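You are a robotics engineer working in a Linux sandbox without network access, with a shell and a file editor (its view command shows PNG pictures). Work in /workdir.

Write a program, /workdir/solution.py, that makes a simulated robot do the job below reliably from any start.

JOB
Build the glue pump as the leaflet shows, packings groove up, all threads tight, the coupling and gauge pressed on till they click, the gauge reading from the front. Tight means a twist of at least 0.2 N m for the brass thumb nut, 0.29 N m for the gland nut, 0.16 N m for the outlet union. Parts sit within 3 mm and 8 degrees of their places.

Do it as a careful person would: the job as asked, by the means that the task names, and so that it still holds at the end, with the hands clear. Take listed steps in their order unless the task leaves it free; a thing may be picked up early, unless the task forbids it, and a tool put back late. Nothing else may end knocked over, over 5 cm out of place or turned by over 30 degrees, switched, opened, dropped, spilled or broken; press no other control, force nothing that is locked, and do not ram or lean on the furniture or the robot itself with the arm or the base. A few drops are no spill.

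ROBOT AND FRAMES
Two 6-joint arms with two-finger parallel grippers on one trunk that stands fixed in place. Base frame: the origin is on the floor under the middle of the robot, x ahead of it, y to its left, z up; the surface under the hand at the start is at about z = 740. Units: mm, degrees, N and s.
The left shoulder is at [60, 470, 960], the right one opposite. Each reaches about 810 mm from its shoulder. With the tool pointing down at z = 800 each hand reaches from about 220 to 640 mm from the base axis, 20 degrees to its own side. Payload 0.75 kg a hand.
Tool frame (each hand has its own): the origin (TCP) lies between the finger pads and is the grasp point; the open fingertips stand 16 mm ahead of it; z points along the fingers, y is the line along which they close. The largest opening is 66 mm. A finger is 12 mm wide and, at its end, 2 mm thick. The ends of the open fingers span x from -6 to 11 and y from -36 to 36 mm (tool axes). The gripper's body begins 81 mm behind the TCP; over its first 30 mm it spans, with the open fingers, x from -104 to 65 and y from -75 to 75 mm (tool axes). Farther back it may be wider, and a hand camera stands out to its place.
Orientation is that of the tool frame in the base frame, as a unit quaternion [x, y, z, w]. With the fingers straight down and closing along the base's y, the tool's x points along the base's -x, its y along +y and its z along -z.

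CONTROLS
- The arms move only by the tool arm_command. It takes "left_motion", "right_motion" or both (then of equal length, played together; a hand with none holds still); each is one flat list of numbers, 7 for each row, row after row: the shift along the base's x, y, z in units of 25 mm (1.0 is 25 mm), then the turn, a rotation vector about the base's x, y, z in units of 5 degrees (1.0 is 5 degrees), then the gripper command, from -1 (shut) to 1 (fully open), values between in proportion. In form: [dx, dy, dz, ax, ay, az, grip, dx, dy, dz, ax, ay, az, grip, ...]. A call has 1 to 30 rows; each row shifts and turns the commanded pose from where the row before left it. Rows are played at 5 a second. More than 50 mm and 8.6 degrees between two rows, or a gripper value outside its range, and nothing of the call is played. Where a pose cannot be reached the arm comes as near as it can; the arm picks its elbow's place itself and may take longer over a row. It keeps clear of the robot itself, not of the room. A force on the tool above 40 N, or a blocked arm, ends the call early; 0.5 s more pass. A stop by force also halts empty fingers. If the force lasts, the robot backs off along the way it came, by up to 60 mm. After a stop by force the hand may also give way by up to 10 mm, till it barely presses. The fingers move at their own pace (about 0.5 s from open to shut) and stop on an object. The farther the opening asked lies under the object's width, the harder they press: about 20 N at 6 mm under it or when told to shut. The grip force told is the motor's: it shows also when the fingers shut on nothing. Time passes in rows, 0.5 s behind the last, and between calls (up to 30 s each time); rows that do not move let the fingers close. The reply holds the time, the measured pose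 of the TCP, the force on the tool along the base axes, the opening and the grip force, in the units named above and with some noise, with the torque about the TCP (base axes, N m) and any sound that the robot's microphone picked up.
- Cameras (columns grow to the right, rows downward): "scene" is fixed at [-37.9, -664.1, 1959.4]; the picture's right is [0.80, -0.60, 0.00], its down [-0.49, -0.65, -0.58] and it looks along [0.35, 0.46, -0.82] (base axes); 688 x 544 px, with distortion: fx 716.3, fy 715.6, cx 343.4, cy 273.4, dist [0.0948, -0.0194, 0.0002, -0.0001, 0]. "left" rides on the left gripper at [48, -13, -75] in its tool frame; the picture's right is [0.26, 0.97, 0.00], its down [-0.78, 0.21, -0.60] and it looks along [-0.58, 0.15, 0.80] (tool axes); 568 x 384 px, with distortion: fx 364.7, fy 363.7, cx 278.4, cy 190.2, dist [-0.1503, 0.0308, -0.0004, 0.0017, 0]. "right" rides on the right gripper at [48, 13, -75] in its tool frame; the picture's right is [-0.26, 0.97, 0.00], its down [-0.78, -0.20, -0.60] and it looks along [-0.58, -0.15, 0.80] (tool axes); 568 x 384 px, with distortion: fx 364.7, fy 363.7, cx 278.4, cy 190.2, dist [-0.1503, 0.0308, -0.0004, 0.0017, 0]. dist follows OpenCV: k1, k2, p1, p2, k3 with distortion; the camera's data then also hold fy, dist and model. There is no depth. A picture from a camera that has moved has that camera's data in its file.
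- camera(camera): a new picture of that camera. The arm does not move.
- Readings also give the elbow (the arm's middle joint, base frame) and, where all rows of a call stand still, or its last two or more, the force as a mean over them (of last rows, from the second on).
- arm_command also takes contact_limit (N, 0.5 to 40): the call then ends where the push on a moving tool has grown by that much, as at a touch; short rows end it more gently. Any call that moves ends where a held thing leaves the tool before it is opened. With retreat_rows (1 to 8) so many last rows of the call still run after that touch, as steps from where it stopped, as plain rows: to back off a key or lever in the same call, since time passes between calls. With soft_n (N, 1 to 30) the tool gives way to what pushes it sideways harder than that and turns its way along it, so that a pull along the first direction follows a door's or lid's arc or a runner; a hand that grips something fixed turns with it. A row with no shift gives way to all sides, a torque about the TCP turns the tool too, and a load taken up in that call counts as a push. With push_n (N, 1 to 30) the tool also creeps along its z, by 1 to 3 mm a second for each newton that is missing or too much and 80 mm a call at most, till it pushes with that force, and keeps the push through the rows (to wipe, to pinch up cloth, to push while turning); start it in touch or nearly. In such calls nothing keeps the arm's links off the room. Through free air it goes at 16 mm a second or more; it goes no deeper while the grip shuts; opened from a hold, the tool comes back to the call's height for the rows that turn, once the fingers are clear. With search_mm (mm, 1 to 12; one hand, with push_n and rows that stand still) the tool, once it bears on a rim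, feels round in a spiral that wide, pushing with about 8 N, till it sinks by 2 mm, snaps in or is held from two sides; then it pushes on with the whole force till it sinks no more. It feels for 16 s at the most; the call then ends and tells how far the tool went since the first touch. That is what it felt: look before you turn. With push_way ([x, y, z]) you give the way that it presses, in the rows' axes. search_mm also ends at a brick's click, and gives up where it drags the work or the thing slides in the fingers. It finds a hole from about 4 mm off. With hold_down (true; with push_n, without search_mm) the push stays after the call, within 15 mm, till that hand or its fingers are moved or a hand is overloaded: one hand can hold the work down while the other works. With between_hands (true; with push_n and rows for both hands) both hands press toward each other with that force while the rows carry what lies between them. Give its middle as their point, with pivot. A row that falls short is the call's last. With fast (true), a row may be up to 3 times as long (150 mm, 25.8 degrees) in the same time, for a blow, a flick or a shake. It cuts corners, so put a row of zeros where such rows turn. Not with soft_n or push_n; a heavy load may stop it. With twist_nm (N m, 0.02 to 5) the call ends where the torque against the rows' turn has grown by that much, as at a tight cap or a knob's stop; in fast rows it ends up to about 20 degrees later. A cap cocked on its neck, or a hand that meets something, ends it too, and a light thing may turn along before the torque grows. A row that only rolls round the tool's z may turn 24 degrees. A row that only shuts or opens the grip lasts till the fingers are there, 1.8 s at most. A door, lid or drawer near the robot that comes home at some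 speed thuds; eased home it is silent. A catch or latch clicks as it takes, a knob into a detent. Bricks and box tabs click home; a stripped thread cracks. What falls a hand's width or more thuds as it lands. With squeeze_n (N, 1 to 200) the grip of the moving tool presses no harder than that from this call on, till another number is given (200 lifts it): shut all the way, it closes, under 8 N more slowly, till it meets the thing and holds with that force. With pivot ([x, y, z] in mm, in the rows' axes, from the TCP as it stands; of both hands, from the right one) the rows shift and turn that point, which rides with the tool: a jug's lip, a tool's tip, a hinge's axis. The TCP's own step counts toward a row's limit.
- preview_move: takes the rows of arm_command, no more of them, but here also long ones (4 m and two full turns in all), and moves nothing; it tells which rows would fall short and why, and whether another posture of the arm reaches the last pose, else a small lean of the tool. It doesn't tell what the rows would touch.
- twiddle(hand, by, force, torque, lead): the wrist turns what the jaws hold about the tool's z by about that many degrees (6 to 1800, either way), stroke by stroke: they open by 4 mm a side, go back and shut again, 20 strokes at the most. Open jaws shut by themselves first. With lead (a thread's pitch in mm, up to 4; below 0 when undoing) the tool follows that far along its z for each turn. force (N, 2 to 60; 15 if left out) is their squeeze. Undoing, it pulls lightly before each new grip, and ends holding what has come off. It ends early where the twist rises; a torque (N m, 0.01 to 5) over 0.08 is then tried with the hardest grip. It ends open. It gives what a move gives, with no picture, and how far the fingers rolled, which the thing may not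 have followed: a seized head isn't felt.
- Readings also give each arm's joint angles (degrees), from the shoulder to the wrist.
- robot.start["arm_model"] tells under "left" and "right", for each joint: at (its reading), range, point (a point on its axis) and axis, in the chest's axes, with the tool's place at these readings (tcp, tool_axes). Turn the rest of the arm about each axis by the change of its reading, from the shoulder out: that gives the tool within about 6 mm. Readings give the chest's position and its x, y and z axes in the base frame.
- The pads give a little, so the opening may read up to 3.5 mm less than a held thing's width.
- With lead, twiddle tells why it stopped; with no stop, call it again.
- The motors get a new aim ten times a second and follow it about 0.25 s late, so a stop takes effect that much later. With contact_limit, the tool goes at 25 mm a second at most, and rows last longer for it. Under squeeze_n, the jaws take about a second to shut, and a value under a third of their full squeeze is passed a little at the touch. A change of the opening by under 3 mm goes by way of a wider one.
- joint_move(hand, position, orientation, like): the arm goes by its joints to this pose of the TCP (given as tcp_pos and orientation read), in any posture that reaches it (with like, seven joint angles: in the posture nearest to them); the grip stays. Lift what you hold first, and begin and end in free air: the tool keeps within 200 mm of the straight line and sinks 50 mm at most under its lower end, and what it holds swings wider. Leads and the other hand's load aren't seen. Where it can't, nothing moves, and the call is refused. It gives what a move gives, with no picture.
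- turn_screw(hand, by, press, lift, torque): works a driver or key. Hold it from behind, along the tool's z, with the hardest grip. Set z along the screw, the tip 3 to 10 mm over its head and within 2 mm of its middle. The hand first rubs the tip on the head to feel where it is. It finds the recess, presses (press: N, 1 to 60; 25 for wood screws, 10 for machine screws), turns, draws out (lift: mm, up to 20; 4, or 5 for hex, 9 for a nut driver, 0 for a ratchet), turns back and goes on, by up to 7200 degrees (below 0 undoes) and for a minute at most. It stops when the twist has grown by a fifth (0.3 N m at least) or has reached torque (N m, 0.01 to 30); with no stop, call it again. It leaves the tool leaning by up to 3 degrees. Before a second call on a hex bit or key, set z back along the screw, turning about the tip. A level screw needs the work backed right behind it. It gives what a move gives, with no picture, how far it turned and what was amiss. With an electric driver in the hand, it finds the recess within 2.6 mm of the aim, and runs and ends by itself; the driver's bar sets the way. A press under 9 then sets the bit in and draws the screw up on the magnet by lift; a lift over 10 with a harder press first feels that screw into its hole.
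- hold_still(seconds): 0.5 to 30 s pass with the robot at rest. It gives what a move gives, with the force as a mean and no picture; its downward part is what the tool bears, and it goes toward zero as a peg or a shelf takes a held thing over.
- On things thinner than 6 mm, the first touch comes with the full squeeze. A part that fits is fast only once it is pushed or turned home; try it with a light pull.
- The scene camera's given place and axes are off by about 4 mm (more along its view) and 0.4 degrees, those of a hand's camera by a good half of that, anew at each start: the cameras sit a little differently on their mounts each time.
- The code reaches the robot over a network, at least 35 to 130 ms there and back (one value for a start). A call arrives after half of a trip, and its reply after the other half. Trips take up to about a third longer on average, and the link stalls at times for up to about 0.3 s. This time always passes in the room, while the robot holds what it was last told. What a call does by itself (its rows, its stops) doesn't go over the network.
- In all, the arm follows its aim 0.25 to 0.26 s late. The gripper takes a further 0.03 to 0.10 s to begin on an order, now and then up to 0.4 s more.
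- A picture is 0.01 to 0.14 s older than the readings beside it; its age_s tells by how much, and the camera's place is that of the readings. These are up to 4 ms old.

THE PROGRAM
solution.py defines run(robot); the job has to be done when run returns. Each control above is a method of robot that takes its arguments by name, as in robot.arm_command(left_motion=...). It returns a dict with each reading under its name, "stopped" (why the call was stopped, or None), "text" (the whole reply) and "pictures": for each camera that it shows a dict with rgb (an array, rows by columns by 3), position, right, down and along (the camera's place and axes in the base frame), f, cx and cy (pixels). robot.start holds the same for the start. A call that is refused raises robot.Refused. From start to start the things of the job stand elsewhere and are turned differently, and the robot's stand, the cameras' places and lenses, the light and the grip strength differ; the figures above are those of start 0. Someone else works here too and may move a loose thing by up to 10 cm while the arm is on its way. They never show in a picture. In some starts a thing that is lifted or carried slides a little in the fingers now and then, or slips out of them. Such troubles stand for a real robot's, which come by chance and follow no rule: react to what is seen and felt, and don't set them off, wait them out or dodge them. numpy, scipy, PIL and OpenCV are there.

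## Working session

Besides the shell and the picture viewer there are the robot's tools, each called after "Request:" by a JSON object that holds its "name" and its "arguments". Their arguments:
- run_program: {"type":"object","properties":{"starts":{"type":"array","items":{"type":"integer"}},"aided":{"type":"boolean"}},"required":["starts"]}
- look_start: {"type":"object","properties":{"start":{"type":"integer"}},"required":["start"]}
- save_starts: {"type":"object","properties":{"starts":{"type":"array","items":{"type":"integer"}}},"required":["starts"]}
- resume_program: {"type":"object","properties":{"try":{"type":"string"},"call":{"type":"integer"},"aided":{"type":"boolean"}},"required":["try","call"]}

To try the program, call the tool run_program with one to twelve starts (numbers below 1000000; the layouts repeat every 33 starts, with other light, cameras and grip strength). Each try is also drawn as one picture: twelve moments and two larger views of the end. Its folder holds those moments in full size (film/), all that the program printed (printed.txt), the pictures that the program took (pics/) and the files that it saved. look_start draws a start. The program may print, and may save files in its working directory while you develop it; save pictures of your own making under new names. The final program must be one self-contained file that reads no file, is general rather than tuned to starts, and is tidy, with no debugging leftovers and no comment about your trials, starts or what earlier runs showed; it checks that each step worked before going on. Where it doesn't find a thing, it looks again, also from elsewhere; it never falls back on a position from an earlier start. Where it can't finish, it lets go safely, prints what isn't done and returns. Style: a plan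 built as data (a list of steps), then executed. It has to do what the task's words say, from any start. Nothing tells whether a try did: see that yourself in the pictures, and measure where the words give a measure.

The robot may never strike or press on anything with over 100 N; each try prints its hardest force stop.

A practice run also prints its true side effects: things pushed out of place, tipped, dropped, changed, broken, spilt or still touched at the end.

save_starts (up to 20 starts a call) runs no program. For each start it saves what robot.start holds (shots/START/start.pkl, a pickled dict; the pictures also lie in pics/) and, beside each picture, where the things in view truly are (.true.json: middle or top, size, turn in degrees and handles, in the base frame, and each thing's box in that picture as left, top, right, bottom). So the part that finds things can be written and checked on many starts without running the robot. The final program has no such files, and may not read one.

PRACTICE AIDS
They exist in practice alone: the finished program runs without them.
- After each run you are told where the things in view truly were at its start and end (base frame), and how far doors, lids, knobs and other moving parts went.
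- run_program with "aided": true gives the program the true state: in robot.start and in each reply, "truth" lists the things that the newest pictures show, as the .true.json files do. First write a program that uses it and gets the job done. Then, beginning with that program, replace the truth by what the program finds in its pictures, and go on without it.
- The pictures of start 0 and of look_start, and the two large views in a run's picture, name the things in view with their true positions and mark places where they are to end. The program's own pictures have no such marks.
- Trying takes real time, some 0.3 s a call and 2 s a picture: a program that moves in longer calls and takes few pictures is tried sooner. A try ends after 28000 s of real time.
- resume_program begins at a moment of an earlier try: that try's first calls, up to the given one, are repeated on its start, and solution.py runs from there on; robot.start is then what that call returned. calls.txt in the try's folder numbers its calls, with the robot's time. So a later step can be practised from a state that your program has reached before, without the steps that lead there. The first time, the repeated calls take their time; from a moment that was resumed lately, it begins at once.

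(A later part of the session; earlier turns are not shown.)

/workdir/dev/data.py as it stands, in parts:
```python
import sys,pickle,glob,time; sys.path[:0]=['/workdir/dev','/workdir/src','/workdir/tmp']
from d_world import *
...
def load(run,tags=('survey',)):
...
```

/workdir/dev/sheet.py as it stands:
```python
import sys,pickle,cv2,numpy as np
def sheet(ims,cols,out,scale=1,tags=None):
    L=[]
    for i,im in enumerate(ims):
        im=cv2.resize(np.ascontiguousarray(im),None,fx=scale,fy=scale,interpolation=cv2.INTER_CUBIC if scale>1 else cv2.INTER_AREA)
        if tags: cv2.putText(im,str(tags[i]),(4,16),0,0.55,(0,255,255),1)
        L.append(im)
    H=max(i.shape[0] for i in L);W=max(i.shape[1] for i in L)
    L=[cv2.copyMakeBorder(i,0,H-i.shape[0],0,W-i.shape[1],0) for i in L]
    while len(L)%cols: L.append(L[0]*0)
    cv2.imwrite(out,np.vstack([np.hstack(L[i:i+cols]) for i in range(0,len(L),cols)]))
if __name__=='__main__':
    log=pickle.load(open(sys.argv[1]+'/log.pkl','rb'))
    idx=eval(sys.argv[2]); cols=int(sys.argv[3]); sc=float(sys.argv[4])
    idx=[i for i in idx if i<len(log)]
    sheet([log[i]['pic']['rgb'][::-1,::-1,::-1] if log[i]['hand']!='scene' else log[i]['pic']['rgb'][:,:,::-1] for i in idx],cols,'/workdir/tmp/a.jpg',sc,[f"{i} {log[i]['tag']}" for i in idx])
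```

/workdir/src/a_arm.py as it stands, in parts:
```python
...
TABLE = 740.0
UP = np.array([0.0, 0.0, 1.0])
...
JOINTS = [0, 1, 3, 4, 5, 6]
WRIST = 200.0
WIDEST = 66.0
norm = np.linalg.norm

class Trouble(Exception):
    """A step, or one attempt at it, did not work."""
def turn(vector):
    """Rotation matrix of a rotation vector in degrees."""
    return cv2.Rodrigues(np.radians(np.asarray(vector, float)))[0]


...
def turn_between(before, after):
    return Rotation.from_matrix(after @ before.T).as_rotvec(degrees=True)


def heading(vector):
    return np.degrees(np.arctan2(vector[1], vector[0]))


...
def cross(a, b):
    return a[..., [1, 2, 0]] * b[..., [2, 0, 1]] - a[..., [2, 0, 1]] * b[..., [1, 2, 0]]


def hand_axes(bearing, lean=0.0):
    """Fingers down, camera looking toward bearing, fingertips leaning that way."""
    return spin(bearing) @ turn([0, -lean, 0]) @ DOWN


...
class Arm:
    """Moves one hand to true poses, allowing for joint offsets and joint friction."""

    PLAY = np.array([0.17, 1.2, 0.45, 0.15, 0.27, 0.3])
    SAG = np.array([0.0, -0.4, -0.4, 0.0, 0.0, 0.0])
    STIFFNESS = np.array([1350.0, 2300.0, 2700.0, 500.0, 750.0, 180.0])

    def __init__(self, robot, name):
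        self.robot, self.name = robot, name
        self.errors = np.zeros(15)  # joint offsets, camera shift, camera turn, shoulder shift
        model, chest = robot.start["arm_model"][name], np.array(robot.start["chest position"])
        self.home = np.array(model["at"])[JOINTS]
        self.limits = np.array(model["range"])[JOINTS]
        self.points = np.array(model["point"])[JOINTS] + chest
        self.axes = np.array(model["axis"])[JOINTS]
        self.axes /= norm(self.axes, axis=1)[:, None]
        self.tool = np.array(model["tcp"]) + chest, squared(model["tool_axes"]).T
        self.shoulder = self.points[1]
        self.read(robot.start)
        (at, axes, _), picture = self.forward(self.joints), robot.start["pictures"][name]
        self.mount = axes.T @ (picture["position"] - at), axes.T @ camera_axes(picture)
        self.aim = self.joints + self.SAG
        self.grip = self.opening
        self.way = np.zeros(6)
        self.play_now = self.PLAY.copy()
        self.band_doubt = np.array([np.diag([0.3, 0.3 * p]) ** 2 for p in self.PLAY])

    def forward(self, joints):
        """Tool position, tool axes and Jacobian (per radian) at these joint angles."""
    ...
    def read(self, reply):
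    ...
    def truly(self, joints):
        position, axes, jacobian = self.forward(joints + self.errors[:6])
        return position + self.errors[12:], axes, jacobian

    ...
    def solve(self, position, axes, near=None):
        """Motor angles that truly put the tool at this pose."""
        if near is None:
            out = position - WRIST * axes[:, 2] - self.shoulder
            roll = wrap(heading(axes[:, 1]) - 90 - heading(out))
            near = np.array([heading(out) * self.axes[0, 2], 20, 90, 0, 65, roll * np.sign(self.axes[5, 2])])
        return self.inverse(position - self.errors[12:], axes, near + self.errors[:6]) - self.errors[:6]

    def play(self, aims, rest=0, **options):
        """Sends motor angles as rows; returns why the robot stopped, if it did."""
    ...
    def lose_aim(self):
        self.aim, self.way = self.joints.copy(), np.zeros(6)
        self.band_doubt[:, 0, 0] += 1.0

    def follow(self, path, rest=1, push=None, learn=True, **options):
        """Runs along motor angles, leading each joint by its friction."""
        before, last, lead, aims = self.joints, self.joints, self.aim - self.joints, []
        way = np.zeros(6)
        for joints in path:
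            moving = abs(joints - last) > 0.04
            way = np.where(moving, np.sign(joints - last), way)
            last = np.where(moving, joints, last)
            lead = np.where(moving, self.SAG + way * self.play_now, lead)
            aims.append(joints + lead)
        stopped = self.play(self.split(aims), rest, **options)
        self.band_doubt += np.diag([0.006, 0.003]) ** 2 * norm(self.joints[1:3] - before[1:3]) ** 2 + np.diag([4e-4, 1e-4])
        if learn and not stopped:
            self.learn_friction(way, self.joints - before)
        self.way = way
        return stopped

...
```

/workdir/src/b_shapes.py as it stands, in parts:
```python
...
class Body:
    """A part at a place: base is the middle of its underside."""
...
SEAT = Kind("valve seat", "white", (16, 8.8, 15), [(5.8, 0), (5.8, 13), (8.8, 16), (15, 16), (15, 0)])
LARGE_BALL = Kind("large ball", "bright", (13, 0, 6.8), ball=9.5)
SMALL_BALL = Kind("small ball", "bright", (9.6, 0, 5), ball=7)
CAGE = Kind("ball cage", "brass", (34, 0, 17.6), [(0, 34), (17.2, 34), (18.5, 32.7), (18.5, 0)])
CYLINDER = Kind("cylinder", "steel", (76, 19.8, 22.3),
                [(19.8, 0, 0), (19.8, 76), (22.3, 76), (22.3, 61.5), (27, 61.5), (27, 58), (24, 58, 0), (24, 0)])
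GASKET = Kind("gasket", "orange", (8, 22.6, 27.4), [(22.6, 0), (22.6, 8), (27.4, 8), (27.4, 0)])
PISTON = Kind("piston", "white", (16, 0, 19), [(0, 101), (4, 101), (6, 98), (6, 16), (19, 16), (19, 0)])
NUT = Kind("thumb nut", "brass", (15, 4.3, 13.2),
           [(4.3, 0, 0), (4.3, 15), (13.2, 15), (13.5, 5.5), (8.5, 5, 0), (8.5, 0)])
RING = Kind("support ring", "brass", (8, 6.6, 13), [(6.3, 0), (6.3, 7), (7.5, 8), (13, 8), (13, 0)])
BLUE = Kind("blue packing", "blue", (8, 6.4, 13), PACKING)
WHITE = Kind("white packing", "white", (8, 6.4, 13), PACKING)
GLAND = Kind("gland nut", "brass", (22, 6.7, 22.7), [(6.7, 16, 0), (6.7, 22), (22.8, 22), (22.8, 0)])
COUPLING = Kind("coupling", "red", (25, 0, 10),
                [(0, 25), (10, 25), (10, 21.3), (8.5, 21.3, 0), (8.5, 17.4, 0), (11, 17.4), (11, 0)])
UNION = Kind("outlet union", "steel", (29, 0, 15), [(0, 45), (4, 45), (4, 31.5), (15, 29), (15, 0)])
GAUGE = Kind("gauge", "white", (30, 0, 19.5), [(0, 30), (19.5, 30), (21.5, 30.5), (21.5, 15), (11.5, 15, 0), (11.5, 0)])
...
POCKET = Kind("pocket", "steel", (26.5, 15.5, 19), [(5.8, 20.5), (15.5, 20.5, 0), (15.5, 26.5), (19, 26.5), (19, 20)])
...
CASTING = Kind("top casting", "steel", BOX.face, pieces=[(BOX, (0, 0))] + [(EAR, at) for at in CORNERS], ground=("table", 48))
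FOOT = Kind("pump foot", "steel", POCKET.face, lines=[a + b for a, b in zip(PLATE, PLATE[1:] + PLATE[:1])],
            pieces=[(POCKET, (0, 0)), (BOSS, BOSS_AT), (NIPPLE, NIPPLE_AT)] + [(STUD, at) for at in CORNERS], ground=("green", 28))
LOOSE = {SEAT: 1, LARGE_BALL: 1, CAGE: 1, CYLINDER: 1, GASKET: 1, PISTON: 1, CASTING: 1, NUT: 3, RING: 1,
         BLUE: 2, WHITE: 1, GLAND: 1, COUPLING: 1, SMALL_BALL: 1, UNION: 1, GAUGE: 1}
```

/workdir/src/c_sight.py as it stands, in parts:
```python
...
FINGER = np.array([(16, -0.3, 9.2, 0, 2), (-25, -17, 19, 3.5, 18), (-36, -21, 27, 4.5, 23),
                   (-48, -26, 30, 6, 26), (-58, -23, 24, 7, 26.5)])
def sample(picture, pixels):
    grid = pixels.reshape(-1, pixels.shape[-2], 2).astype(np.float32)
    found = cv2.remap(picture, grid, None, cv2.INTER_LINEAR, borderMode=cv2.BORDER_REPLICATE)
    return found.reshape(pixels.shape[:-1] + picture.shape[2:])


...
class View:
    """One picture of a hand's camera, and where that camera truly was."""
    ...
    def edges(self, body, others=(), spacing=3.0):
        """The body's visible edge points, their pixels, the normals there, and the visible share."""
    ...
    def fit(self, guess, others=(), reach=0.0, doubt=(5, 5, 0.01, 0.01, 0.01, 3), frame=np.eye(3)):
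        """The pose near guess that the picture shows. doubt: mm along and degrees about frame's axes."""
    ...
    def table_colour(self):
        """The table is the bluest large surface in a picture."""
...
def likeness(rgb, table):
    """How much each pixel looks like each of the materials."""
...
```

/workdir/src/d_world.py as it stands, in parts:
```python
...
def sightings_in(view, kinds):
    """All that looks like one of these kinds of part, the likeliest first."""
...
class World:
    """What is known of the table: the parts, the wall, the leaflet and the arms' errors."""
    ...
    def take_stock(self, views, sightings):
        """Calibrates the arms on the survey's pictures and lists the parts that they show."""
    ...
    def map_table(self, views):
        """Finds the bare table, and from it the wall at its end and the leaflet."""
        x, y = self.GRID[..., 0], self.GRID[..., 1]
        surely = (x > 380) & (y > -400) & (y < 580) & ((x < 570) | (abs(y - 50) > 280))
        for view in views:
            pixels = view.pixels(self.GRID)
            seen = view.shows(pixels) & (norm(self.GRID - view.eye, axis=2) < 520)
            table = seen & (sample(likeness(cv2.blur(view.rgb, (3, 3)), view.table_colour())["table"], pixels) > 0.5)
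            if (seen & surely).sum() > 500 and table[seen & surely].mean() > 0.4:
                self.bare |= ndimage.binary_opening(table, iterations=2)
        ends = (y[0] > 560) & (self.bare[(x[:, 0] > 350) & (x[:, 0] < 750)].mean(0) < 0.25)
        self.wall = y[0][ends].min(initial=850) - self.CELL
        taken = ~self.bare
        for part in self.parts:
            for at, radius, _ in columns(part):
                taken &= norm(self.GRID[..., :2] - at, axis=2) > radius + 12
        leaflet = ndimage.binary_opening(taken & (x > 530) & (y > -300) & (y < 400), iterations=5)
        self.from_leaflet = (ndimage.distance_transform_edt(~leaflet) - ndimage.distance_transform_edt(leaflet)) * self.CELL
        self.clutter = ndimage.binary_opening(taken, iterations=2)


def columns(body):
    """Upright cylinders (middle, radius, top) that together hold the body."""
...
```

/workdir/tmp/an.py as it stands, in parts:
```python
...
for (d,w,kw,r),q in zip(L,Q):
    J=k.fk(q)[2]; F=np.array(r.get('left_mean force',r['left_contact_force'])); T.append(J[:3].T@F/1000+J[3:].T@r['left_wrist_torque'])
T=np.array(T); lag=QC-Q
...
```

View /workdir/tmp/a.jpg

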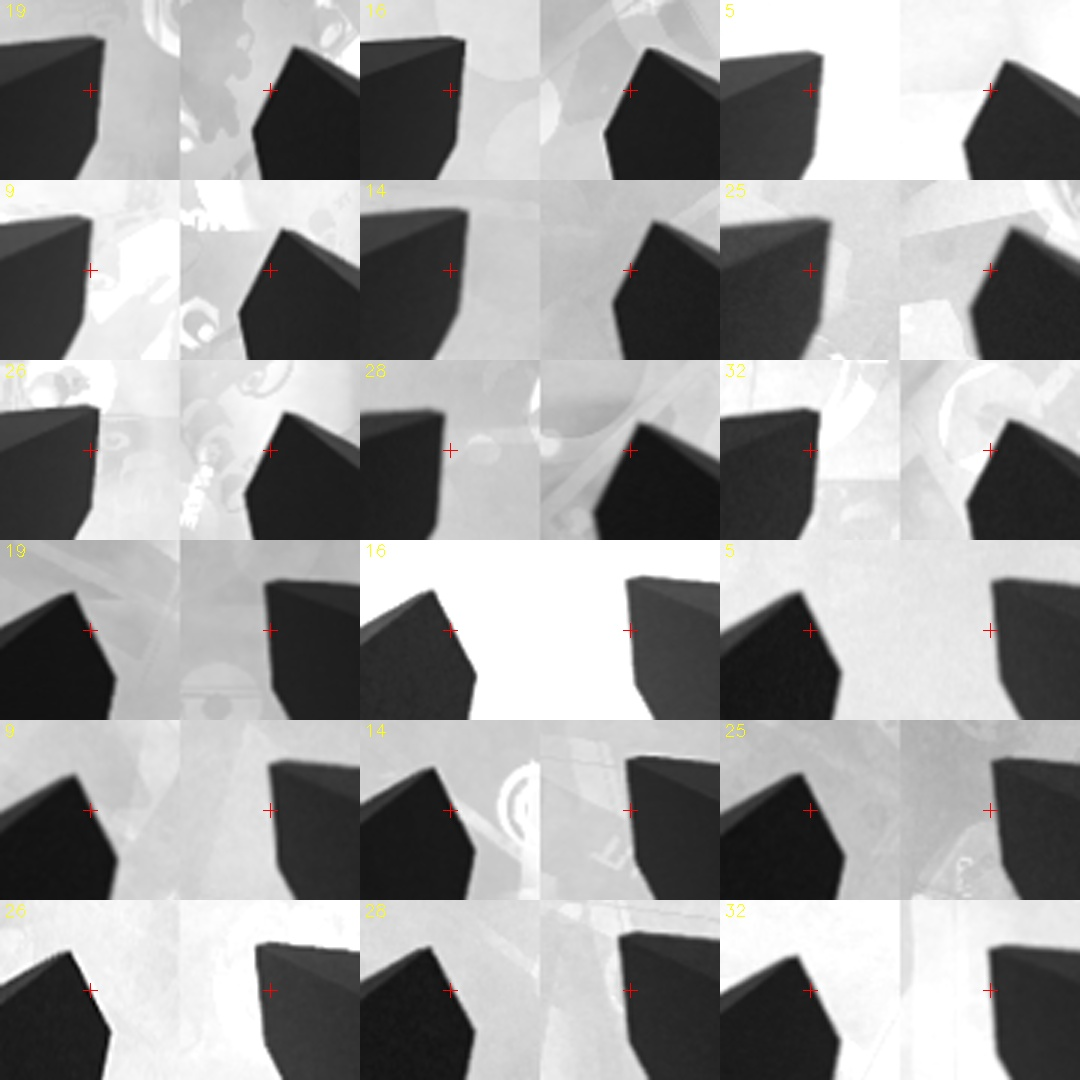

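View /workdir/tmp/b.jpg

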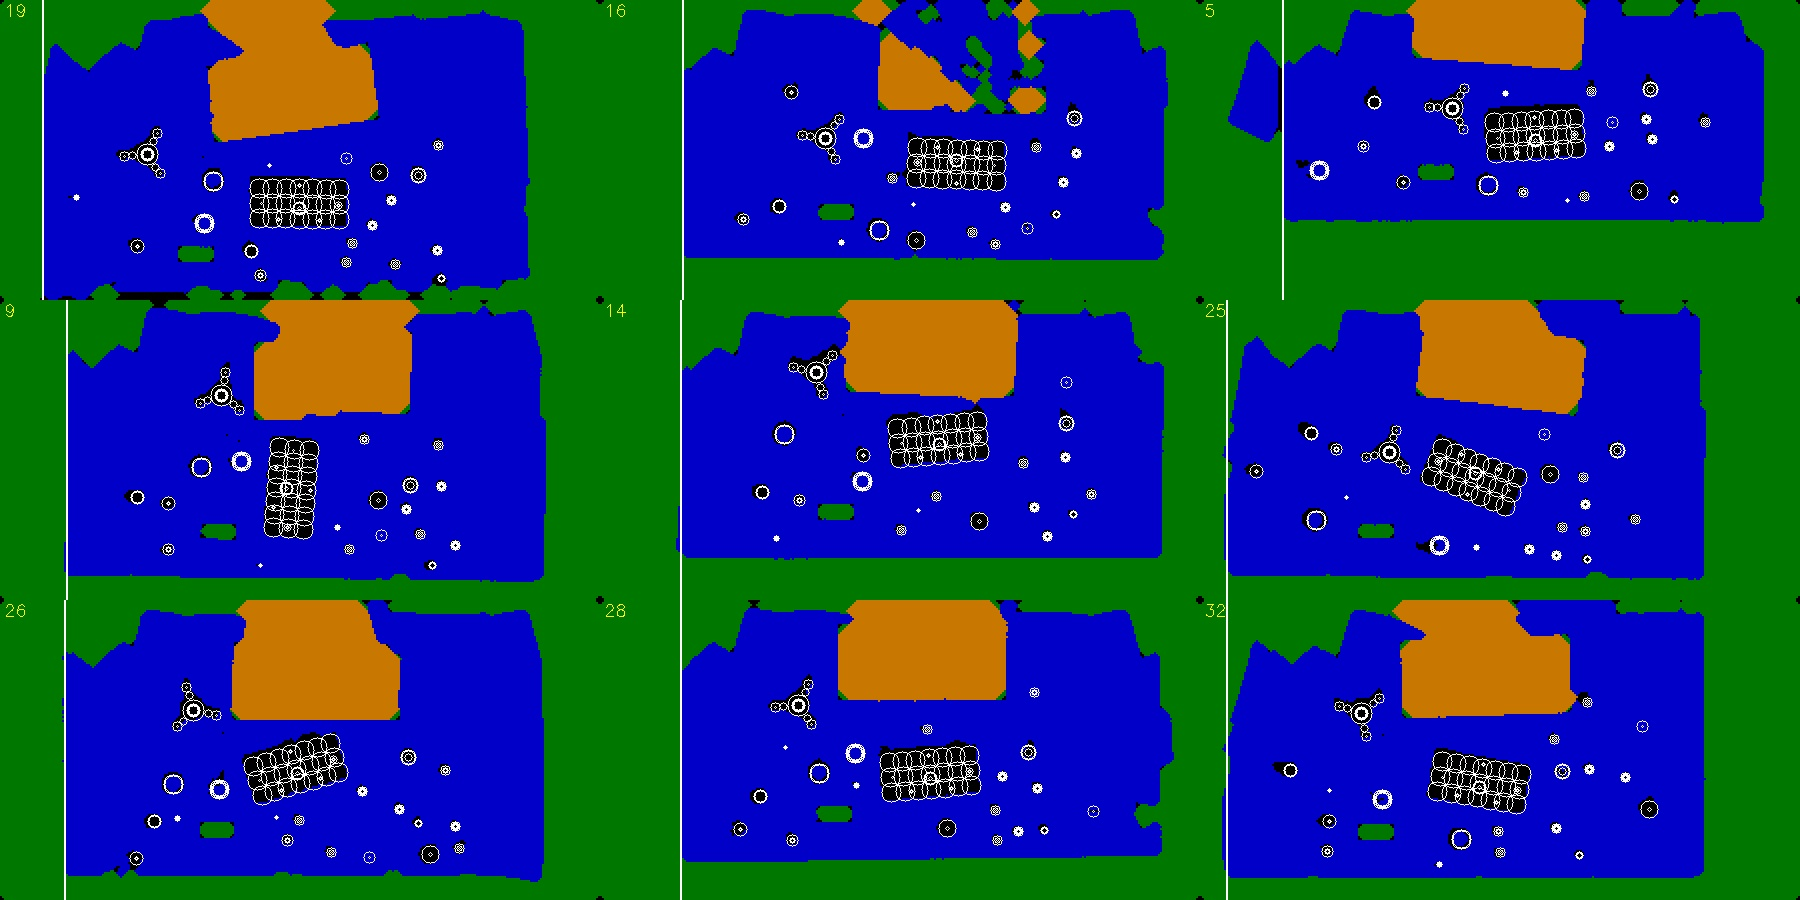

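```bash
cd /workdir && cat > tmp/fr2.py <<'E'
import sys,pickle,glob; sys.path[:0]=['dev','src']
from a_arm import *
np.set_printoptions(suppress=True,precision=2,linewidth=170)
class R: pass
for f in sorted(glob.glob('runs/014*/log.pkl'))[:5]:
    st,log,D=pickle.load(open(f,'rb')); r=R(); r.start=st; a=Arm(r,'right'); d=[d for d in D if d['h']=='right' and d['tag'].startswith('dz')]
    E=np.array([a.forward(x['q'])[0]-a.forward(x['goal'])[0] for x in d]).reshape(4,7,3)
    print(f[9:-8],'lat',norm(E[...,:2],axis=2).round(1).tolist(),'\n   z',E[...,2].round(1).tolist()); print('   play',np.array([x['play'][:5] for x in d])[6::7].round(2).tolist())
E
python3 tmp/fr2.py
```

```text
start14 lat [[0.9, 2.1, 0.3, 0.7, 2.8, 0.4, 0.7], [0.5, 0.4, 0.4, 1.6, 1.7, 1.4, 0.2], [0.4, 1.3, 0.7, 0.3, 1.5, 1.4, 0.9], [1.2, 1.8, 0.8, 0.1, 1.2, 0.4, 0.2]] 
   z [[-0.7, 0.3, -0.5, 0.2, 1.6, -0.4, -0.3], [-1.1, -0.4, -0.9, -0.6, -2.8, -0.2, -0.1], [-2.1, 2.1, 1.2, 1.4, -4.5, -1.9, -1.1], [0.0, 0.8, 0.0, 0.1, 0.0, 1.8, 0.5]]
   play [[0.13, 1.0, 0.52, 0.22, 0.23], [0.12, 1.26, 0.49, 0.15, 0.27], [0.17, 1.26, 0.32, 0.13, 0.16], [0.18, 1.41, 0.14, 0.25, 0.08]]
start16 lat [[2.6, 1.5, 1.2, 0.5, 1.3, 1.0, 0.8], [2.1, 1.0, 0.0, 0.3, 1.4, 0.3, 0.1], [2.7, 2.2, 1.2, 0.7, 2.5, 0.5, 1.0], [0.4, 1.2, 2.2, 0.9, 1.5, 1.6, 1.4]] 
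   z [[0.4, 0.6, 0.2, -1.3, 2.0, -1.2, 0.8], [-1.2, 1.8, 1.1, -0.3, -3.1, -1.5, -0.1], [-1.0, 0.1, 0.8, -0.9, -2.7, 1.6, 1.6], [-5.2, 0.1, -1.9, -0.1, 0.9, -0.6, -0.1]]
   play [[0.07, 0.95, 0.22, 0.05, 0.08], [0.07, 1.03, 0.22, 0.08, 0.2], [0.07, 1.24, 0.15, 0.13, 0.11], [0.16, 1.33, 0.27, 0.07, 0.28]]
start19 lat [[2.2, 1.4, 0.8, 0.5, 1.6, 1.4, 0.7], [0.5, 1.0, 0.8, 0.1, 0.9, 1.2, 1.9], [0.8, 0.5, 0.9, 0.9, 1.1, 0.8, 0.3], [1.6, 0.9, 0.6, 0.4, 0.9, 0.8, 1.0]] 
   z [[-0.4, -0.4, -0.0, -0.1, 2.2, -0.2, -0.4], [0.1, -0.3, 0.2, -0.6, -3.6, 0.1, -0.3], [-0.6, 2.9, -0.9, -0.5, -2.1, 1.7, -0.2], [-4.1, 1.1, 0.7, 1.4, 0.0, 0.8, 0.5]]
   play [[0.18, 1.06, 0.44, 0.26, 0.14], [0.17, 1.27, 0.29, 0.09, 0.11], [0.13, 1.26, 0.27, 0.09, 0.17], [0.16, 1.39, 0.41, 0.17, 0.2]]
start25 lat [[1.0, 1.5, 1.0, 0.3, 0.2, 0.7, 0.8], [0.7, 0.6, 0.4, 0.2, 0.4, 0.7, 0.7], [1.3, 0.0, 0.4, 0.1, 1.7, 1.2, 0.9], [1.5, 1.3, 1.4, 0.4, 1.4, 2.1, 1.1]] 
   z [[0.4, -0.7, 0.2, 0.4, 1.7, -0.1, -1.0], [0.9, 0.2, -0.2, 0.4, -4.1, 0.2, -0.5], [-1.6, 4.0, 1.8, 1.0, -3.5, -1.1, -1.2], [-5.3, 0.6, -0.1, -2.1, 0.7, 1.1, 0.3]]
   play [[0.11, 0.8, 0.48, 0.05, 0.18], [0.17, 1.05, 0.33, 0.11, 0.18], [0.16, 1.2, 0.21, 0.26, 0.12], [0.12, 1.26, 0.3, 0.12, 0.12]]
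start26 lat [[0.7, 0.8, 0.9, 0.7, 1.9, 0.8, 1.0], [1.5, 0.6, 0.8, 0.5, 0.1, 0.3, 0.6], [2.3, 0.2, 0.1, 0.5, 0.7, 0.8, 0.4], [1.6, 0.8, 0.6, 0.7, 0.4, 1.0, 0.7]] 
   z [[1.2, 0.2, -0.9, -0.1, 1.3, -0.1, 0.4], [0.5, 0.5, -0.2, -0.0, -2.8, -0.7, -0.9], [-2.9, 3.1, 1.2, 0.9, -3.5, 0.7, -1.1], [-2.3, -2.5, -0.6, -0.6, 1.1, 0.6, 0.0]]
   play [[0.13, 0.89, 0.33, 0.32, 0.24], [0.12, 0.96, 0.35, 0.07, 0.33], [0.15, 1.25, 0.18, 0.21, 0.18], [0.13, 1.3, 0.23, 0.22, 0.28]]
```

```bash
cd /workdir && python3 - <<'E'
s=open('src/a_arm.py').read()
s=s[:s.index("    def follow(")]+'''    def slack(self, joints):
        """The share of the learnt friction that each joint has in this posture."""
        position, axes, _ = self.forward(joints)
        return np.array([1, 0.36 + norm((position - WRIST * axes[:, 2] - self.shoulder)[:2]) / 800, 1, 1, 1, 1])

    def follow(self, path, rest=1, force=(0, 0, 0), learn=True, **options):
        """Runs along motor angles, leading each joint by its friction, and at the end by a force to exert."""
        before, last, lead, aims = self.joints, self.joints, self.aim - self.joints - self.strain, []
        way, strain = np.zeros(6), self.forward(path[-1])[2][:3].T @ force / self.STIFFNESS
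        for number, joints in enumerate(path, 1):
            moving = abs(joints - last) > 0.04
            way = np.where(moving, np.sign(joints - last), way)
            last = np.where(moving, joints, last)
            lead = np.where(moving, self.SAG + way * self.play_now * self.slack(joints), lead)
            aims.append(joints + lead + self.strain + (strain - self.strain) * number / len(path))
        self.strain = strain
        stopped = self.play(self.split(aims), rest, **options)
        self.band_doubt += np.diag([0.006, 0.003]) ** 2 * norm(self.joints[1:3] - before[1:3]) ** 2 + np.diag([4e-4, 1e-4])
        if learn and not stopped and not strain.any():
            self.learn_friction(way, self.joints - before)
        return stopped

    def learn_friction(self, way, moved):
        slack = self.slack(self.joints)
        for joint in np.flatnonzero(way):
            sense = np.array([1, way[joint] * slack[joint]])
            surprise = self.aim[joint] - self.joints[joint] - self.SAG[joint] - sense[1] * self.play_now[joint]
            if abs(moved[joint]) > 0.06 or surprise * way[joint] > 0:
                doubt = self.band_doubt[joint]
                gain = doubt @ sense / (sense @ doubt @ sense + 0.1 ** 2)
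                self.aim[joint] -= gain[0] * surprise
                self.play_now[joint] += gain[1] * np.clip(surprise, -1, 1)
                doubt -= np.outer(gain, sense @ doubt)
        self.play_now = np.clip(self.play_now, 0.3 * self.PLAY, 2.5 * self.PLAY)

    def split(self, aims):
        """Adds rows between aims that lie too far apart for one row."""
        rows, last = [], self.aim
        for aim in aims:
            (at, turned, _), (position, axes, _) = self.forward(last), self.forward(aim)
            count = int(max(norm(position - at) / 46, norm(turn_between(turned, axes)) / 8.2)) + 1
            rows += list(np.linspace(last, aim, count + 1)[1:])
            last = aim
        return rows

    def line(self, position, axes, step=30.0, start=None):
        """Motor angles along a straight line that slows toward its end."""
        path = [self.joints if start is None else start]
        at, turned, _ = self.truly(path[0])
        rotation = turn_between(turned, axes)
        count = int(max(norm(position - at) / step, norm(rotation) / 6)) + 1
        shares = np.linspace(0, 1, count + 1)[1:]
        if norm(position - at) > 8:
            shares = np.r_[shares[:-1], 1 - 0.3 / count, 1]
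        for share in shares:
            path.append(self.solve(at + share * (position - at), turn(share * rotation) @ turned, path[-1]))
        return path[1:]

    def swing(self, position, axes, start=None):
        """Motor angles for a long move at height, around the shoulder."""
        start = self.joints if start is None else start
        at, goal = self.truly(start)[0], self.solve(position, axes)
        count = int(max(norm(position - at) / 38, abs(goal - start).max() / 7)) + 1
        path = []
        for share in np.r_[np.linspace(0, 1, count + 1)[1:-1], 1 - 0.3 / count]:
            joints = start + share * (goal - start)
            point, turned, _ = self.truly(joints)
            point[2] = at[2] + share * (position[2] - at[2])
            path.append(self.solve(self.within_reach(point, turned), turned, joints))
        return path + [goal]

    def within_reach(self, position, axes):
        """The position, drawn toward the shoulder as far as the arm's length asks."""
        out = position - WRIST * axes[:, 2] - self.shoulder
        spare = np.sqrt(max(REACH ** 2 - out[2] ** 2, 0)) / norm(out[:2])
        return position - np.r_[out[:2], 0] * max(1 - spare, 0)

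    def go(self, path, **options):
        """Follows a path through free air."""
        stopped = self.follow(path, **options)
        if stopped:
            raise Trouble(f"the {self.name} arm was stopped: {stopped}")

    def trim(self, point, goal, tolerance=0.35):
        """Brings a point of the tool over goal, with the wrist alone, whose friction is least."""
        for _ in range(4):
            position, axes, jacobian = self.truly(self.joints)
            miss = (goal - position - axes @ point)[:2]
            if norm(miss) < tolerance:
                break
            if norm(miss) > 4:
                self.go(self.line(position + [*miss, 0], axes))
                continue
            rates = np.radians(jacobian[:3] + cross(jacobian[3:].T, axes @ point).T)[:2] * [0.03, 0, 0, 1, 1, 0]
            step = np.linalg.lstsq(rates, miss, rcond=None)[0] * [0.03, 0, 0, 1, 1, 0]
            self.go([self.joints + np.where(abs(step) > 0.04, step, 0)])

    def lift(self, height, step=30.0, **options):
        position, axes = self.pose()
        return self.follow(self.line(position + height * UP, axes, step), **options)

    def set_grip(self, opening, **options):
        self.grip = min(opening, WIDEST)
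        return self.play([self.aim], **options)
'''
s=s.replace("        self.way = np.zeros(6)\n","        self.strain = np.zeros(6)\n").replace("self.aim, self.way = self.joints.copy(), np.zeros(6)","self.aim, self.strain = self.joints + self.SAG, np.zeros(6)").replace("WRIST = 200.0\n","WRIST = 200.0\nREACH = 590.0\n")
s=s.replace("PLAY = np.array([0.17, 1.2, 0.45, 0.15, 0.27, 0.3])","PLAY = np.array([0.14, 1.2, 0.33, 0.15, 0.2, 0.3])")
open('src/a_arm.py','w').write(s)
s=open('src/d_world.py').read()
s=s.replace('''            table = seen & (sample(likeness(cv2.blur(view.rgb, (3, 3)), view.table_colour())["table"], pixels) > 0.5)
''','''            colours = sample(cv2.blur(view.rgb, (3, 3)), pixels)
            table = seen & (likeness(colours, view.table_colour())["table"] > 0.5) & (colours.min(2) < 235)
''')
s=s.replace('''        self.from_leaflet =''','''        leaflet = leaflet.astype(np.uint8)
        if leaflet.any():
            cv2.fillConvexPoly(leaflet, cv2.convexHull(cv2.findNonZero(leaflet)), 1)
        self.from_leaflet =''').replace("distance_transform_edt(~leaflet)","distance_transform_edt(1 - leaflet)")
s+='''

def hand_points(opening):
    """Points over the hand's surface, in the tool's frame."""
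    stations = np.array([[np.interp(-z, -FINGER[:, 0], column) for column in FINGER.T] for z in np.arange(16, -78, -6)])
    points = [(x, side * (opening / 2 + y), z) for z, x0, x1, *ys in stations for x in np.linspace(x0, x1, 4)
              for y in ys for side in (-1, 1)]
    for x0, x1, half, z0, z1 in ((-20, 20, 76, -100, -77), (42, 66, 25, -93, -72), (-115, -22, 28, -140, -92),
                                 (-35, 35, 35, -220, -100)):
        points += [(x, y, z) for x in np.linspace(x0, x1, 7) for y in np.linspace(-half, half, 9) for z in (z0, z1)]
    return np.array(points)
'''
s=s.replace('''        self.clutter = ndimage.binary_opening(taken, iterations=2)
''','''        self.from_clutter = (ndimage.distance_transform_edt(~ndimage.binary_opening(taken, iterations=2)) - 0.5) * self.CELL

    def distances(self, field, points):
        return ndimage.map_coordinates(field, ((points[:, :2] - self.GRID[0, 0, :2]) / self.CELL).T, order=1, mode="nearest")

    def room(self, points, bodies):
        """How far these points of a hand that comes from above stay from the bodies, and from wall and leaflet."""
        height = points[:, 2] - TABLE
        gap = np.maximum(self.distances(self.from_clutter, points), height - 13).min() + 4
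        pillars = np.array([(*at, radius, top) for body in bodies for at, radius, top in columns(body)]).reshape(-1, 4)
        for x, y, radius, top in pillars[norm(pillars[:, :2] - points[0, :2], axis=1) < 220]:
            gap = min(gap, np.maximum(np.hypot(points[:, 0] - x, points[:, 1] - y) - radius, points[:, 2] - top).min())
        leaflet = self.distances(self.from_leaflet, points)
        return gap, min((self.wall - points[:, 1]).min(), (leaflet + np.minimum(height / 5, 15)).min())
''')
open('src/d_world.py','w').write(s)
E
cat > src/e_hands.py <<'E'
from d_world import *


# ------------------------------------------------------------------ looking, picking and placing

SURVEY = [(460, 140, 990, -75, 15), (425, 205, 1010, -110, -20), (275, 210, 1005, -75, -15), (270, 110, 1000, -15, -15),
          (290, 390, 1025, -20, -20), (325, 405, 955, 75, -10), (500, 400, 990, 70, -15), (385, 460, 1000, 25, -10),
          (510, 480, 1000, -45, -15), (520, 310, 1005, -15, 15)]
PARK = (310, 420, 1040, -15, 0)
TIPS = 16.0


class Grip:
    """How a part is held: its width there, and the fingertips' height above its underside."""

    def __init__(self, width, height, spare=14.0, squeeze=200, x=3.5):
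        self.width, self.height, self.open, self.squeeze, self.x = width, height, min(width + spare, WIDEST), squeeze, x

    def tool_at(self, base, axes):
        """Where the tool stands with the lowest corner of its tips at the grip's height."""
        corner = 4.7 * abs(axes[2, 0])
        return base + (self.height + min(corner, 1.5)) * UP - axes @ [self.x, 0, TIPS]


GRIPS = {SEAT: Grip(30, 8.5), LARGE_BALL: Grip(19, 6), CAGE: Grip(37, 22), CYLINDER: Grip(44.6, 65),
         GASKET: Grip(55, 2, squeeze=4), PISTON: Grip(12, 80), CASTING: Grip(36, 26), NUT: Grip(27, 6.5, x=2),
         RING: Grip(26, 2), BLUE: Grip(26, 2), WHITE: Grip(26, 2), GLAND: Grip(46, 9, x=2), COUPLING: Grip(22, 8),
         SMALL_BALL: Grip(14, 4), UNION: Grip(30, 16, x=2), GAUGE: Grip(43, 18)}


class Hands:
    """The two arms at the table."""

    def __init__(self, robot):
        self.robot = robot
        self.arms = [Arm(robot, "left"), Arm(robot, "right")]
        self.world = World(self.arms)
        self.built = []
        self.parked = set()

    def look(self, arm):
        return View(arm, self.robot.camera(camera=arm.name)["pictures"][arm.name])

    @staticmethod
    def listed_pose(arm, x, y, z, bearing, lean):
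        side = np.sign(arm.shoulder[1])
        return np.array([x, side * y, z], float), hand_axes(side * bearing, lean)

    def survey(self):
        views = []
        self.arms[1].go(self.arms[1].swing(*self.listed_pose(self.arms[1], *PARK)))
        for arm in self.arms:
            for pose in SURVEY:
                arm.go(arm.swing(*self.listed_pose(arm, *pose)), rest=2)
                views.append(self.look(arm))
            arm.go(arm.swing(*self.listed_pose(arm, *PARK)))
        self.parked = set(self.arms)
        self.world.take_stock(views, [s for view in views for s in sightings_in(view, [*LOOSE, FOOT])])

    def bodies(self, but=None):
        return [body for body in self.world.parts + self.built if body is not but]

    def travel(self, arm, position, axes, hang=0.0, step=30.0):
        """Goes up, over all that stands on the table, clear of wall and leaflet, and down."""
        for other in self.arms:
            if other is not arm and other not in self.parked:
                self.parked.add(other)
                self.carry(other, *self.listed_pose(other, *PARK))
        self.parked.discard(arm)
        self.carry(arm, position, axes, hang, step)

    def carry(self, arm, position, axes, hang=0.0, step=30.0):
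        at, turned = arm.pose()
        height = max(body.base[2] + body.kind.height for body in self.bodies()) + TIPS + hang + 25
        if at[2] < height - 10:
            arm.go(arm.line(arm.within_reach(np.r_[at[:2], height], turned), turned, step), rest=0)
        limits = np.array([450, self.world.wall - 150])
        first = arm.within_reach(np.r_[np.minimum(at[:2], limits), max(height, at[2])], turned)
        last = arm.within_reach(np.r_[np.minimum(position[:2], limits), max(height, position[2])], axes)
        path = arm.line(first, turned, 40) if norm(first[:2] - arm.pose()[0][:2]) > 5 else [arm.joints]
        path += arm.swing(last, axes, path[-1])
        path += arm.line(arm.within_reach(np.r_[position[:2], last[2]], axes), axes, 40, path[-1])
        arm.go(path, rest=0)
        arm.go(arm.line(position, axes), rest=2)

    def cost(self, arm, axes, position, points, bodies, rise=45.0):
        """How awkward this pose of the hand is; above 100 it will not do."""
        wrist = position - WRIST * axes[:, 2] - arm.shoulder
        stretch = max(norm(wrist), norm(wrist + rise * UP))
        if stretch > REACH + 8 or norm(wrist[:2]) < 130:
            return 1000.0
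        try:
            joints = arm.solve(position, axes)
        except Trouble:
            return 1000.0
        margin = np.minimum(joints - arm.limits[:, 0], arm.limits[:, 1] - joints)
        gap, far = self.world.room(position + points @ axes.T, bodies)
        return (max(stretch - 530, 0) ** 2 / 150 + (np.maximum(25 - margin, 0) ** 2).sum() / 4 + max(28 - joints[4], 0) ** 2 / 3
                + max(8 - gap, 0) ** 2 * 1.5 + max(35 - far, 0) ** 2 / 10 + abs(joints[5]) / 50 + abs(joints[3]) / 10)

    def best_axes(self, arm, grip, base, lean, bodies, bearings=range(-180, 180, 12), opening=None, rise=45.0):
        points = hand_points(opening or grip.open)
        options = [hand_axes(bearing, lean) for bearing in bearings]
        costs = [self.cost(arm, axes, grip.tool_at(base, axes), points, bodies, rise) for axes in options]
        return min(costs), options[int(np.argmin(costs))]

    def look_at(self, arm, body, position, axes, hang=0.0, ahead=22.0):
        """Goes to a pose above position from which the body's top shows well between the fingers."""
        top = body.base + body.kind.height * UP
        above = np.r_[position[:2], max(position[2] + 45, top[2] + 55 + hang)]
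        back = axes[:, 0] * [1, 1, 0] * (ahead + 70 * abs(axes[2, 0]))
        self.travel(arm, arm.within_reach(above + back, axes), axes, hang)
        return self.look(arm)

    def lower(self, arm, point, goal, axes, gap):
        """Brings a point of the tool down onto goal: first to gap above it, and from there straight down."""
        arm.go(arm.line(goal + gap * UP - axes @ point, axes, 15))
        arm.trim(point, goal)
        for short in 2.0, 0.0:
            position, turned = arm.pose()
            sink = (goal - position - turned @ point)[2] + short
            if sink < -0.4:
                arm.lift(sink, 8)

    def pick(self, arm, part, axes):
        """Looks at the part, takes it, and returns its pose in the tool's frame."""
        grip = GRIPS[part.kind]
        arm.grip = WIDEST
        view = self.look_at(arm, part, grip.tool_at(part.base, axes), axes, ahead=max(22, part.kind.radius))
        seen = view.fit(part, reach=8)
        note("pick", view, seen, moved=seen.base - part.base)
        part.base, part.axes = seen.base, seen.axes
        arm.grip = grip.open
        self.lower(arm, np.zeros(3), grip.tool_at(part.base, axes), axes, part.kind.height - grip.height + 7)
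        position, turned = arm.pose()
        arm.set_grip(0, squeeze_n=grip.squeeze)
        note("grip", opening=arm.opening, force=arm.reply[arm.name + "_finger_force"], miss=position - grip.tool_at(part.base, axes))
        held = Body(part.kind, (part.base - position) @ turned * [1, 0, 1], turned.T @ part.axes)
        self.world.parts.remove(part)
        return held

    @staticmethod
    def in_world(held, position, axes):
        return Body(held.kind, position + axes @ held.base, axes @ held.axes)

    def see_held(self, view, held):
        """The held part's pose in the tool's frame, as the picture shows it."""
        seen = view.fit(self.in_world(held, view.at, view.hand), reach=3, doubt=(2, 1.5, 1, 1, 3, 3), frame=view.hand)
        found = Body(held.kind, (seen.base - view.at) @ view.hand, view.hand.T @ seen.axes)
        note("held", view, seen, moved=found.base - held.base, tilt=turn_between(held.axes, found.axes))
        return found
E
cat > dev/lab.py <<'E'
"""development harness: notes, overlays, checkpoints"""
import sys,pickle,time,builtins,os; sys.path[:0]=['/workdir/dev','/workdir/src']
import numpy as np,cv2
np.set_printoptions(suppress=True,precision=1,linewidth=200,floatmode='fixed')
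LOG=[]; N=[0]
class Rec:
    def __init__(s,robot): s._r=robot; s.start=robot.start; s.Refused=robot.Refused; s.n=0; s.last=None; s.log=[]
    def __getattr__(s,n):
        if n.startswith('__'): raise AttributeError(n)
        f=getattr(s._r,n)
        def g(**kw):
            r=f(**kw); s.n+=1; s.last=r
            if 'truth' in r: s.truth=r['truth']
            t=r['text']; extra=[l for l in t.split('\n') if not any(l.startswith(k) for k in('clock','left_','right_','chest'))]
            with open('replies.txt','a') as o: o.write(f"{s.n} {n} {({k:v for k,v in kw.items() if 'motion' not in k})} t={r.get('clock')} {' | '.join(extra) if n!='camera' else ''}\n")
            return r
        return g
ROBOT=[None]
def fmt(v): return f'{v:.2f}' if isinstance(v,(float,np.floating)) else str(v)
def note(tag,view=None,*bodies,**kw):
    s=f"{ROBOT[0].n if ROBOT[0] else ''} {tag} "+' '.join(f'[{b.kind.name} {b.base} s{b.support:.2f} v{b.shown:.2f}]' for b in bodies)+' '+' '.join(f'{k}={fmt(v)}' for k,v in kw.items())
    if view is not None:
        N[0]+=1; s+=f' #{N[0]}'; sc=1.5; W=np.array([567,383]); im=cv2.resize(np.ascontiguousarray(view.rgb[::-1,::-1,::-1]),None,fx=sc,fy=sc,interpolation=cv2.INTER_CUBIC)
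        for b in bodies:
            for p in view.edges(b,[o for o in bodies if o is not b],5)[1]: cv2.circle(im,tuple(((W-p+.5)*sc*16-8).astype(int).tolist()),12,(255,0,255),-1,cv2.LINE_AA,4)
        os.makedirs('ov',exist_ok=True); cv2.putText(im,f'{N[0]} {tag}',(5,20),0,.7,(0,255,255),2); cv2.imwrite(f'ov/{N[0]:03d}.jpg',im)
        r=view.arm.robot; view.arm.robot=None
        pickle.dump((tag,view,[(b.kind.name,b.base,b.axes) for b in bodies]),open(f'ov/{N[0]:03d}.pkl','wb')); view.arm.robot=r
    with open('notes.txt','a') as o: o.write(s+'\n')
builtins.note=note
import b_shapes
KINDS={k.name:k for k in vars(b_shapes).values() if isinstance(k,b_shapes.Kind)}
class P(pickle.Pickler):
    def persistent_id(s,o):
        if isinstance(o,Rec): return 'robot'
        if isinstance(o,b_shapes.Kind) and KINDS.get(o.name) is o: return o.name
        if isinstance(o,np.ndarray) and o.shape[:2]==(384,568): return 'none'
class U(pickle.Unpickler):
    def persistent_load(s,i): return ROBOT[0] if i=='robot' else None if i=='none' else KINDS[i]
def save(name,state):
    with open(f'cp_{name}.pkl','wb') as f: P(f).dump((ROBOT[0].n,state))
    note('checkpoint '+str(name))
def restore(path):
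    n,state=U(open(path,'rb')).load()
    if ROBOT[0]: ROBOT[0].n=n
    return state
def begin(robot): ROBOT[0]=Rec(robot); return ROBOT[0]
E
cat > dev/ov.py <<'E'
import sys,glob,cv2; sys.path[:0]=['/workdir/dev']
from sheet import sheet
d=glob.glob(f'/workdir/runs/{sys.argv[1]}*')[0]; fs=[f'{d}/ov/{i:03d}.jpg' for i in eval(sys.argv[2])]
ims=[i for i in map(cv2.imread,fs) if i is not None]; c=int(sys.argv[3]); sheet(ims,c,'/workdir/tmp/a.jpg',float(sys.argv[4]) if len(sys.argv)>4 else min(1,1700/c/852))
E
cat > solution.py <<'E'
import sys; sys.path[:0]=['/workdir/dev','/workdir/src']
import lab; from e_hands import *
def put(H,kind,z,force=5,hover=30,gap=4,target=None):
    foot=next(p for p in H.world.parts if p.kind is FOOT); part=next(p for p in H.world.parts if p.kind is kind); grip=GRIPS[kind]; arm=H.arms[0]
    c1,ax1=H.best_axes(arm,grip,part.base,0,H.bodies(part)); c2,ax2=H.best_axes(arm,grip,foot.point(0,0,z),0,H.bodies(part),opening=grip.width+8)
    note('plan',kind=kind.name,c1=c1,b1=heading(-ax1[:,0]),c2=c2,b2=heading(-ax2[:,0]))
    held=H.pick(arm,part,ax1)
    goal=foot.point(0,0,z); H.travel(arm,goal+hover*UP-ax2@held.base+ax2[:,0]*12,ax2,grip.height)
    v=H.look(arm); held=H.see_held(v,held); hb=H.in_world(held,v.at,v.hand)
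    f=v.fit(foot,[hb]+H.built,reach=4); t=Body(POCKET,f.base) if not H.built else H.built[target]; t2=v.fit(t,[hb]+[b for b in H.built if b is not t],reach=2)
    note('target',v,f,t2,hb,df=f.base-foot.base,dt=t2.base-f.base); foot.base,foot.axes=f.base,f.axes
    goal=np.r_[t2.base[:2],TABLE+z]
    return arm,held,goal,ax2
def where(arm,held,goal,tag):
    p,R=arm.pose(); note(tag,d=p+R@held.base-goal,F=np.array(arm.reply[arm.name+'_contact_force']),op=arm.opening,stop=arm.reply['stopped'])
def finish(H,arm,held,goal,ax):
    arm.set_grip(GRIPS[held.kind].width+9); arm.go(arm.line(arm.pose()[0]+55*UP+ax[:,0]*15,ax),rest=2,learn=False)
    v=H.look(arm); b=v.fit(Body(held.kind,goal),reach=3,doubt=(2,2,3,3,3,3)); note('after',v,b,d=b.base-goal,truth=[(t['name'][:9],t['centre'],t['tilt']) for t in H.robot.truth if norm(np.array(t['centre'][:2])-goal[:2])<25]); H.built.append(Body(held.kind,goal))
def run(robot):
    robot=lab.begin(robot); H=Hands(robot); H.survey(); lab.save('survey',H)
    for kind,z,entry,hover,tg in((SEAT,20.5,6,45,0),(LARGE_BALL,31.5,0,45,0),(CAGE,26.5,15,50,0),(CYLINDER,20,41,75,2)):
        arm,held,goal,ax=put(H,kind,z,hover=hover,target=tg)
        if kind.ball: H.lower(arm,held.base,goal+1.5*UP,ax,8); where(arm,held,goal,'low')
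        else:
            arm.go(arm.line(goal+(entry+4)*UP-ax@held.base,ax,15)); where(arm,held,goal,'above'); arm.trim(held.base,goal); where(arm,held,goal,'trim')
            arm.lift(-entry-5,4,learn=False); where(arm,held,goal,'down')
            arm.follow([arm.joints]*3,force=(0,0,-6)); where(arm,held,goal,'push'); arm.follow([arm.joints],learn=False)
        finish(H,arm,held,goal,ax); lab.save(kind.name.replace(' ','_'),H)
E
python3 -c "import solution"
```

```text
(no output)
```

Request:
{"name": "run_program", "arguments": {"starts": [19], "aided": true}}

```text
start 19: the program crashed; ended at 90 s after 45 calls; force stops 0; side effects: none; picture: runs/015_start19/film.png
truly, at the start (base frame, mm): pump foot middle [397.0, 100.0, 800.0], turned -91.0 degrees; ceramic valve seat middle [217.0, 198.0, 748.0], turned -48.0 degrees; large steel ball middle [413.0, 657.0, 749.0], turned -103.0 degrees; brass ball cage middle [277.0, 220.0, 757.0], turned 3.0 degrees; pump cylinder middle [348.0, 336.0, 778.0], turned -75.0 degrees; orange gasket middle [452.0, 314.0, 744.0], turned 13.0 degrees; pump piston middle [291.0, 506.0, 790.0], turned 47.0 degrees; top casting middle [507.0, 471.0, 761.0], turned 124.0 degrees; support ring middle [539.0, -250.0, 744.0], turned -77.0 degrees; blue packing middle [403.0, -132.0, 744.0], turned -72.0 degrees; white packing middle [277.0, -245.0, 744.0], turned -116.0 degrees; blue packing middle [341.0, -83.0, 744.0], turned -111.0 degrees; small steel ball middle [490.0, 175.0, 747.0], turned 104.0 degrees; brass thumb nut middle [247.0, -18.0, 747.0], turned -84.0 degrees; brass thumb nut middle [241.0, -141.0, 747.0], turned 16.0 degrees; brass thumb nut middle [297.0, -32.0, 747.0], turned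 164.0 degrees
truly, at the end (base frame, mm): pump foot middle [397.0, 100.0, 800.0], turned -91.0 degrees; ceramic valve seat middle [217.0, 198.0, 748.0], turned -48.0 degrees; large steel ball middle [413.0, 657.0, 749.0], turned -103.0 degrees; brass ball cage middle [277.0, 220.0, 757.0], turned 3.0 degrees; pump cylinder middle [348.0, 336.0, 778.0], turned -75.0 degrees; orange gasket middle [452.0, 314.0, 744.0], turned 13.0 degrees; pump piston middle [291.0, 506.0, 790.0], turned 47.0 degrees; top casting middle [507.0, 471.0, 761.0], turned 124.0 degrees; support ring middle [539.0, -250.0, 744.0], turned -77.0 degrees; blue packing middle [403.0, -132.0, 744.0], turned -72.0 degrees; white packing middle [277.0, -245.0, 744.0], turned -116.0 degrees; blue packing middle [341.0, -83.0, 744.0], turned -111.0 degrees; brass thumb nut middle [247.0, -18.0, 747.0], turned -84.0 degrees; brass thumb nut middle [241.0, -141.0, 747.0], turned 16.0 degrees; brass thumb nut middle [297.0, -32.0, 747.0], turned 164.0 degrees; red rod coupling middle [208.0, -257.0, 753.0], turned -64.0 degrees
Traceback (most recent call last):
  File "solution.py", line 22, in run
    arm,held,goal,ax=put(H,kind,z,hover=hover,target=tg)
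                     ~~~^^^^^^^^^^^^^^^^^^^^^^^^^^^^^^^^
  File "solution.py", line 7, in put
    held=H.pick(arm,part,ax1)
  File "/workdir/src/e_hands.py", line 129, in pick
    view = self.look_at(arm, part, grip.tool_at(part.base, axes), axes, ahead=max(22, part.kind.radius))
  File "/workdir/src/e_hands.py", line 112, in look_at
    self.travel(arm, arm.within_reach(above + back, axes), axes, hang)
    ~~~~~~~~~~~^^^^^^^^^^^^^^^^^^^^^^^^^^^^^^^^^^^^^^^^^^^^^^^^^^^^^^^
  File "/workdir/src/e_hands.py", line 70, in travel
    self.carry(arm, position, axes, hang, step)
    ~~~~~~~~~~^^^^^^^^^^^^^^^^^^^^^^^^^^^^^^^^^
  File "/workdir/src/e_hands.py", line 84, in carry
    arm.go(arm.line(position, axes), rest=2)
    ~~~~~~^^^^^^^^^^^^^^^^^^^^^^^^^^^^^^^^^^
  File "/workdir/src/a_arm.py", line 236, in go
    raise Trouble(f"the {self.name} arm was stopped: {stopped}")
a_arm.Trouble: the left arm was stopped: fell short
```

```bash
cd /workdir && cat runs/015_start19/notes.txt; tail -4 runs/015_start19/replies.txt | cut -c1-600; tail -3 runs/015_start19/calls.txt | cut -c1-300; python3 - <<'E'
import sys; sys.path[:0]=['dev','src']
import lab; from e_hands import *
H=lab.restore('runs/015_start19/cp_survey.pkl'); a=H.arms[0]; print(a.limits.T, a.errors)
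part=next(p for p in H.world.parts if p.kind is SEAT); g=GRIPS[SEAT]; c,ax=H.best_axes(a,g,part.base,0,H.bodies(part)); p=g.tool_at(part.base,ax)
print(a.solve(p,ax),a.solve(p+[0,0,50]+ax[:,0]*22,ax))
E
```

```text
43 checkpoint survey  
43 plan  kind=valve seat c1=0.05 b1=-60.00 c2=74.02 b2=-24.00
42 camera {'camera': 'right'} t=None 
43 arm_command {} t=68.6 right joints allow a turn about the tool's z of: [180.0, -170.0]
44 arm_command {} t=88.9 left joints allow a turn about the tool's z of: [170.0, -170.0]
45 arm_command {} t=90.1 left hand out of reach, approached as far as the arm can: row 3 (row 3: the arm would meet the robot's body; short by 22.0 mm and 0.0 degrees) | left joints allow a turn about the tool's z of: [170.0, -170.0]
43 68.6 s arm_command
44 88.9 s arm_command
45 90.1 s arm_command
[[-175.0 -104.0    2.0 -175.0 -105.0 -175.0]
 [ 175.0   70.0  178.0  175.0  126.0  175.0]] [-0.6 -0.3  0.1  0.4  1.9  0.4 -0.0  0.5 -0.5  0.1 -0.2 -0.0  0.6  0.2 -0.6]
[ 61.3  20.3 128.7  -0.4  29.3   0.3] [ 61.4   8.8 132.4  -0.4  37.2   0.4]
```

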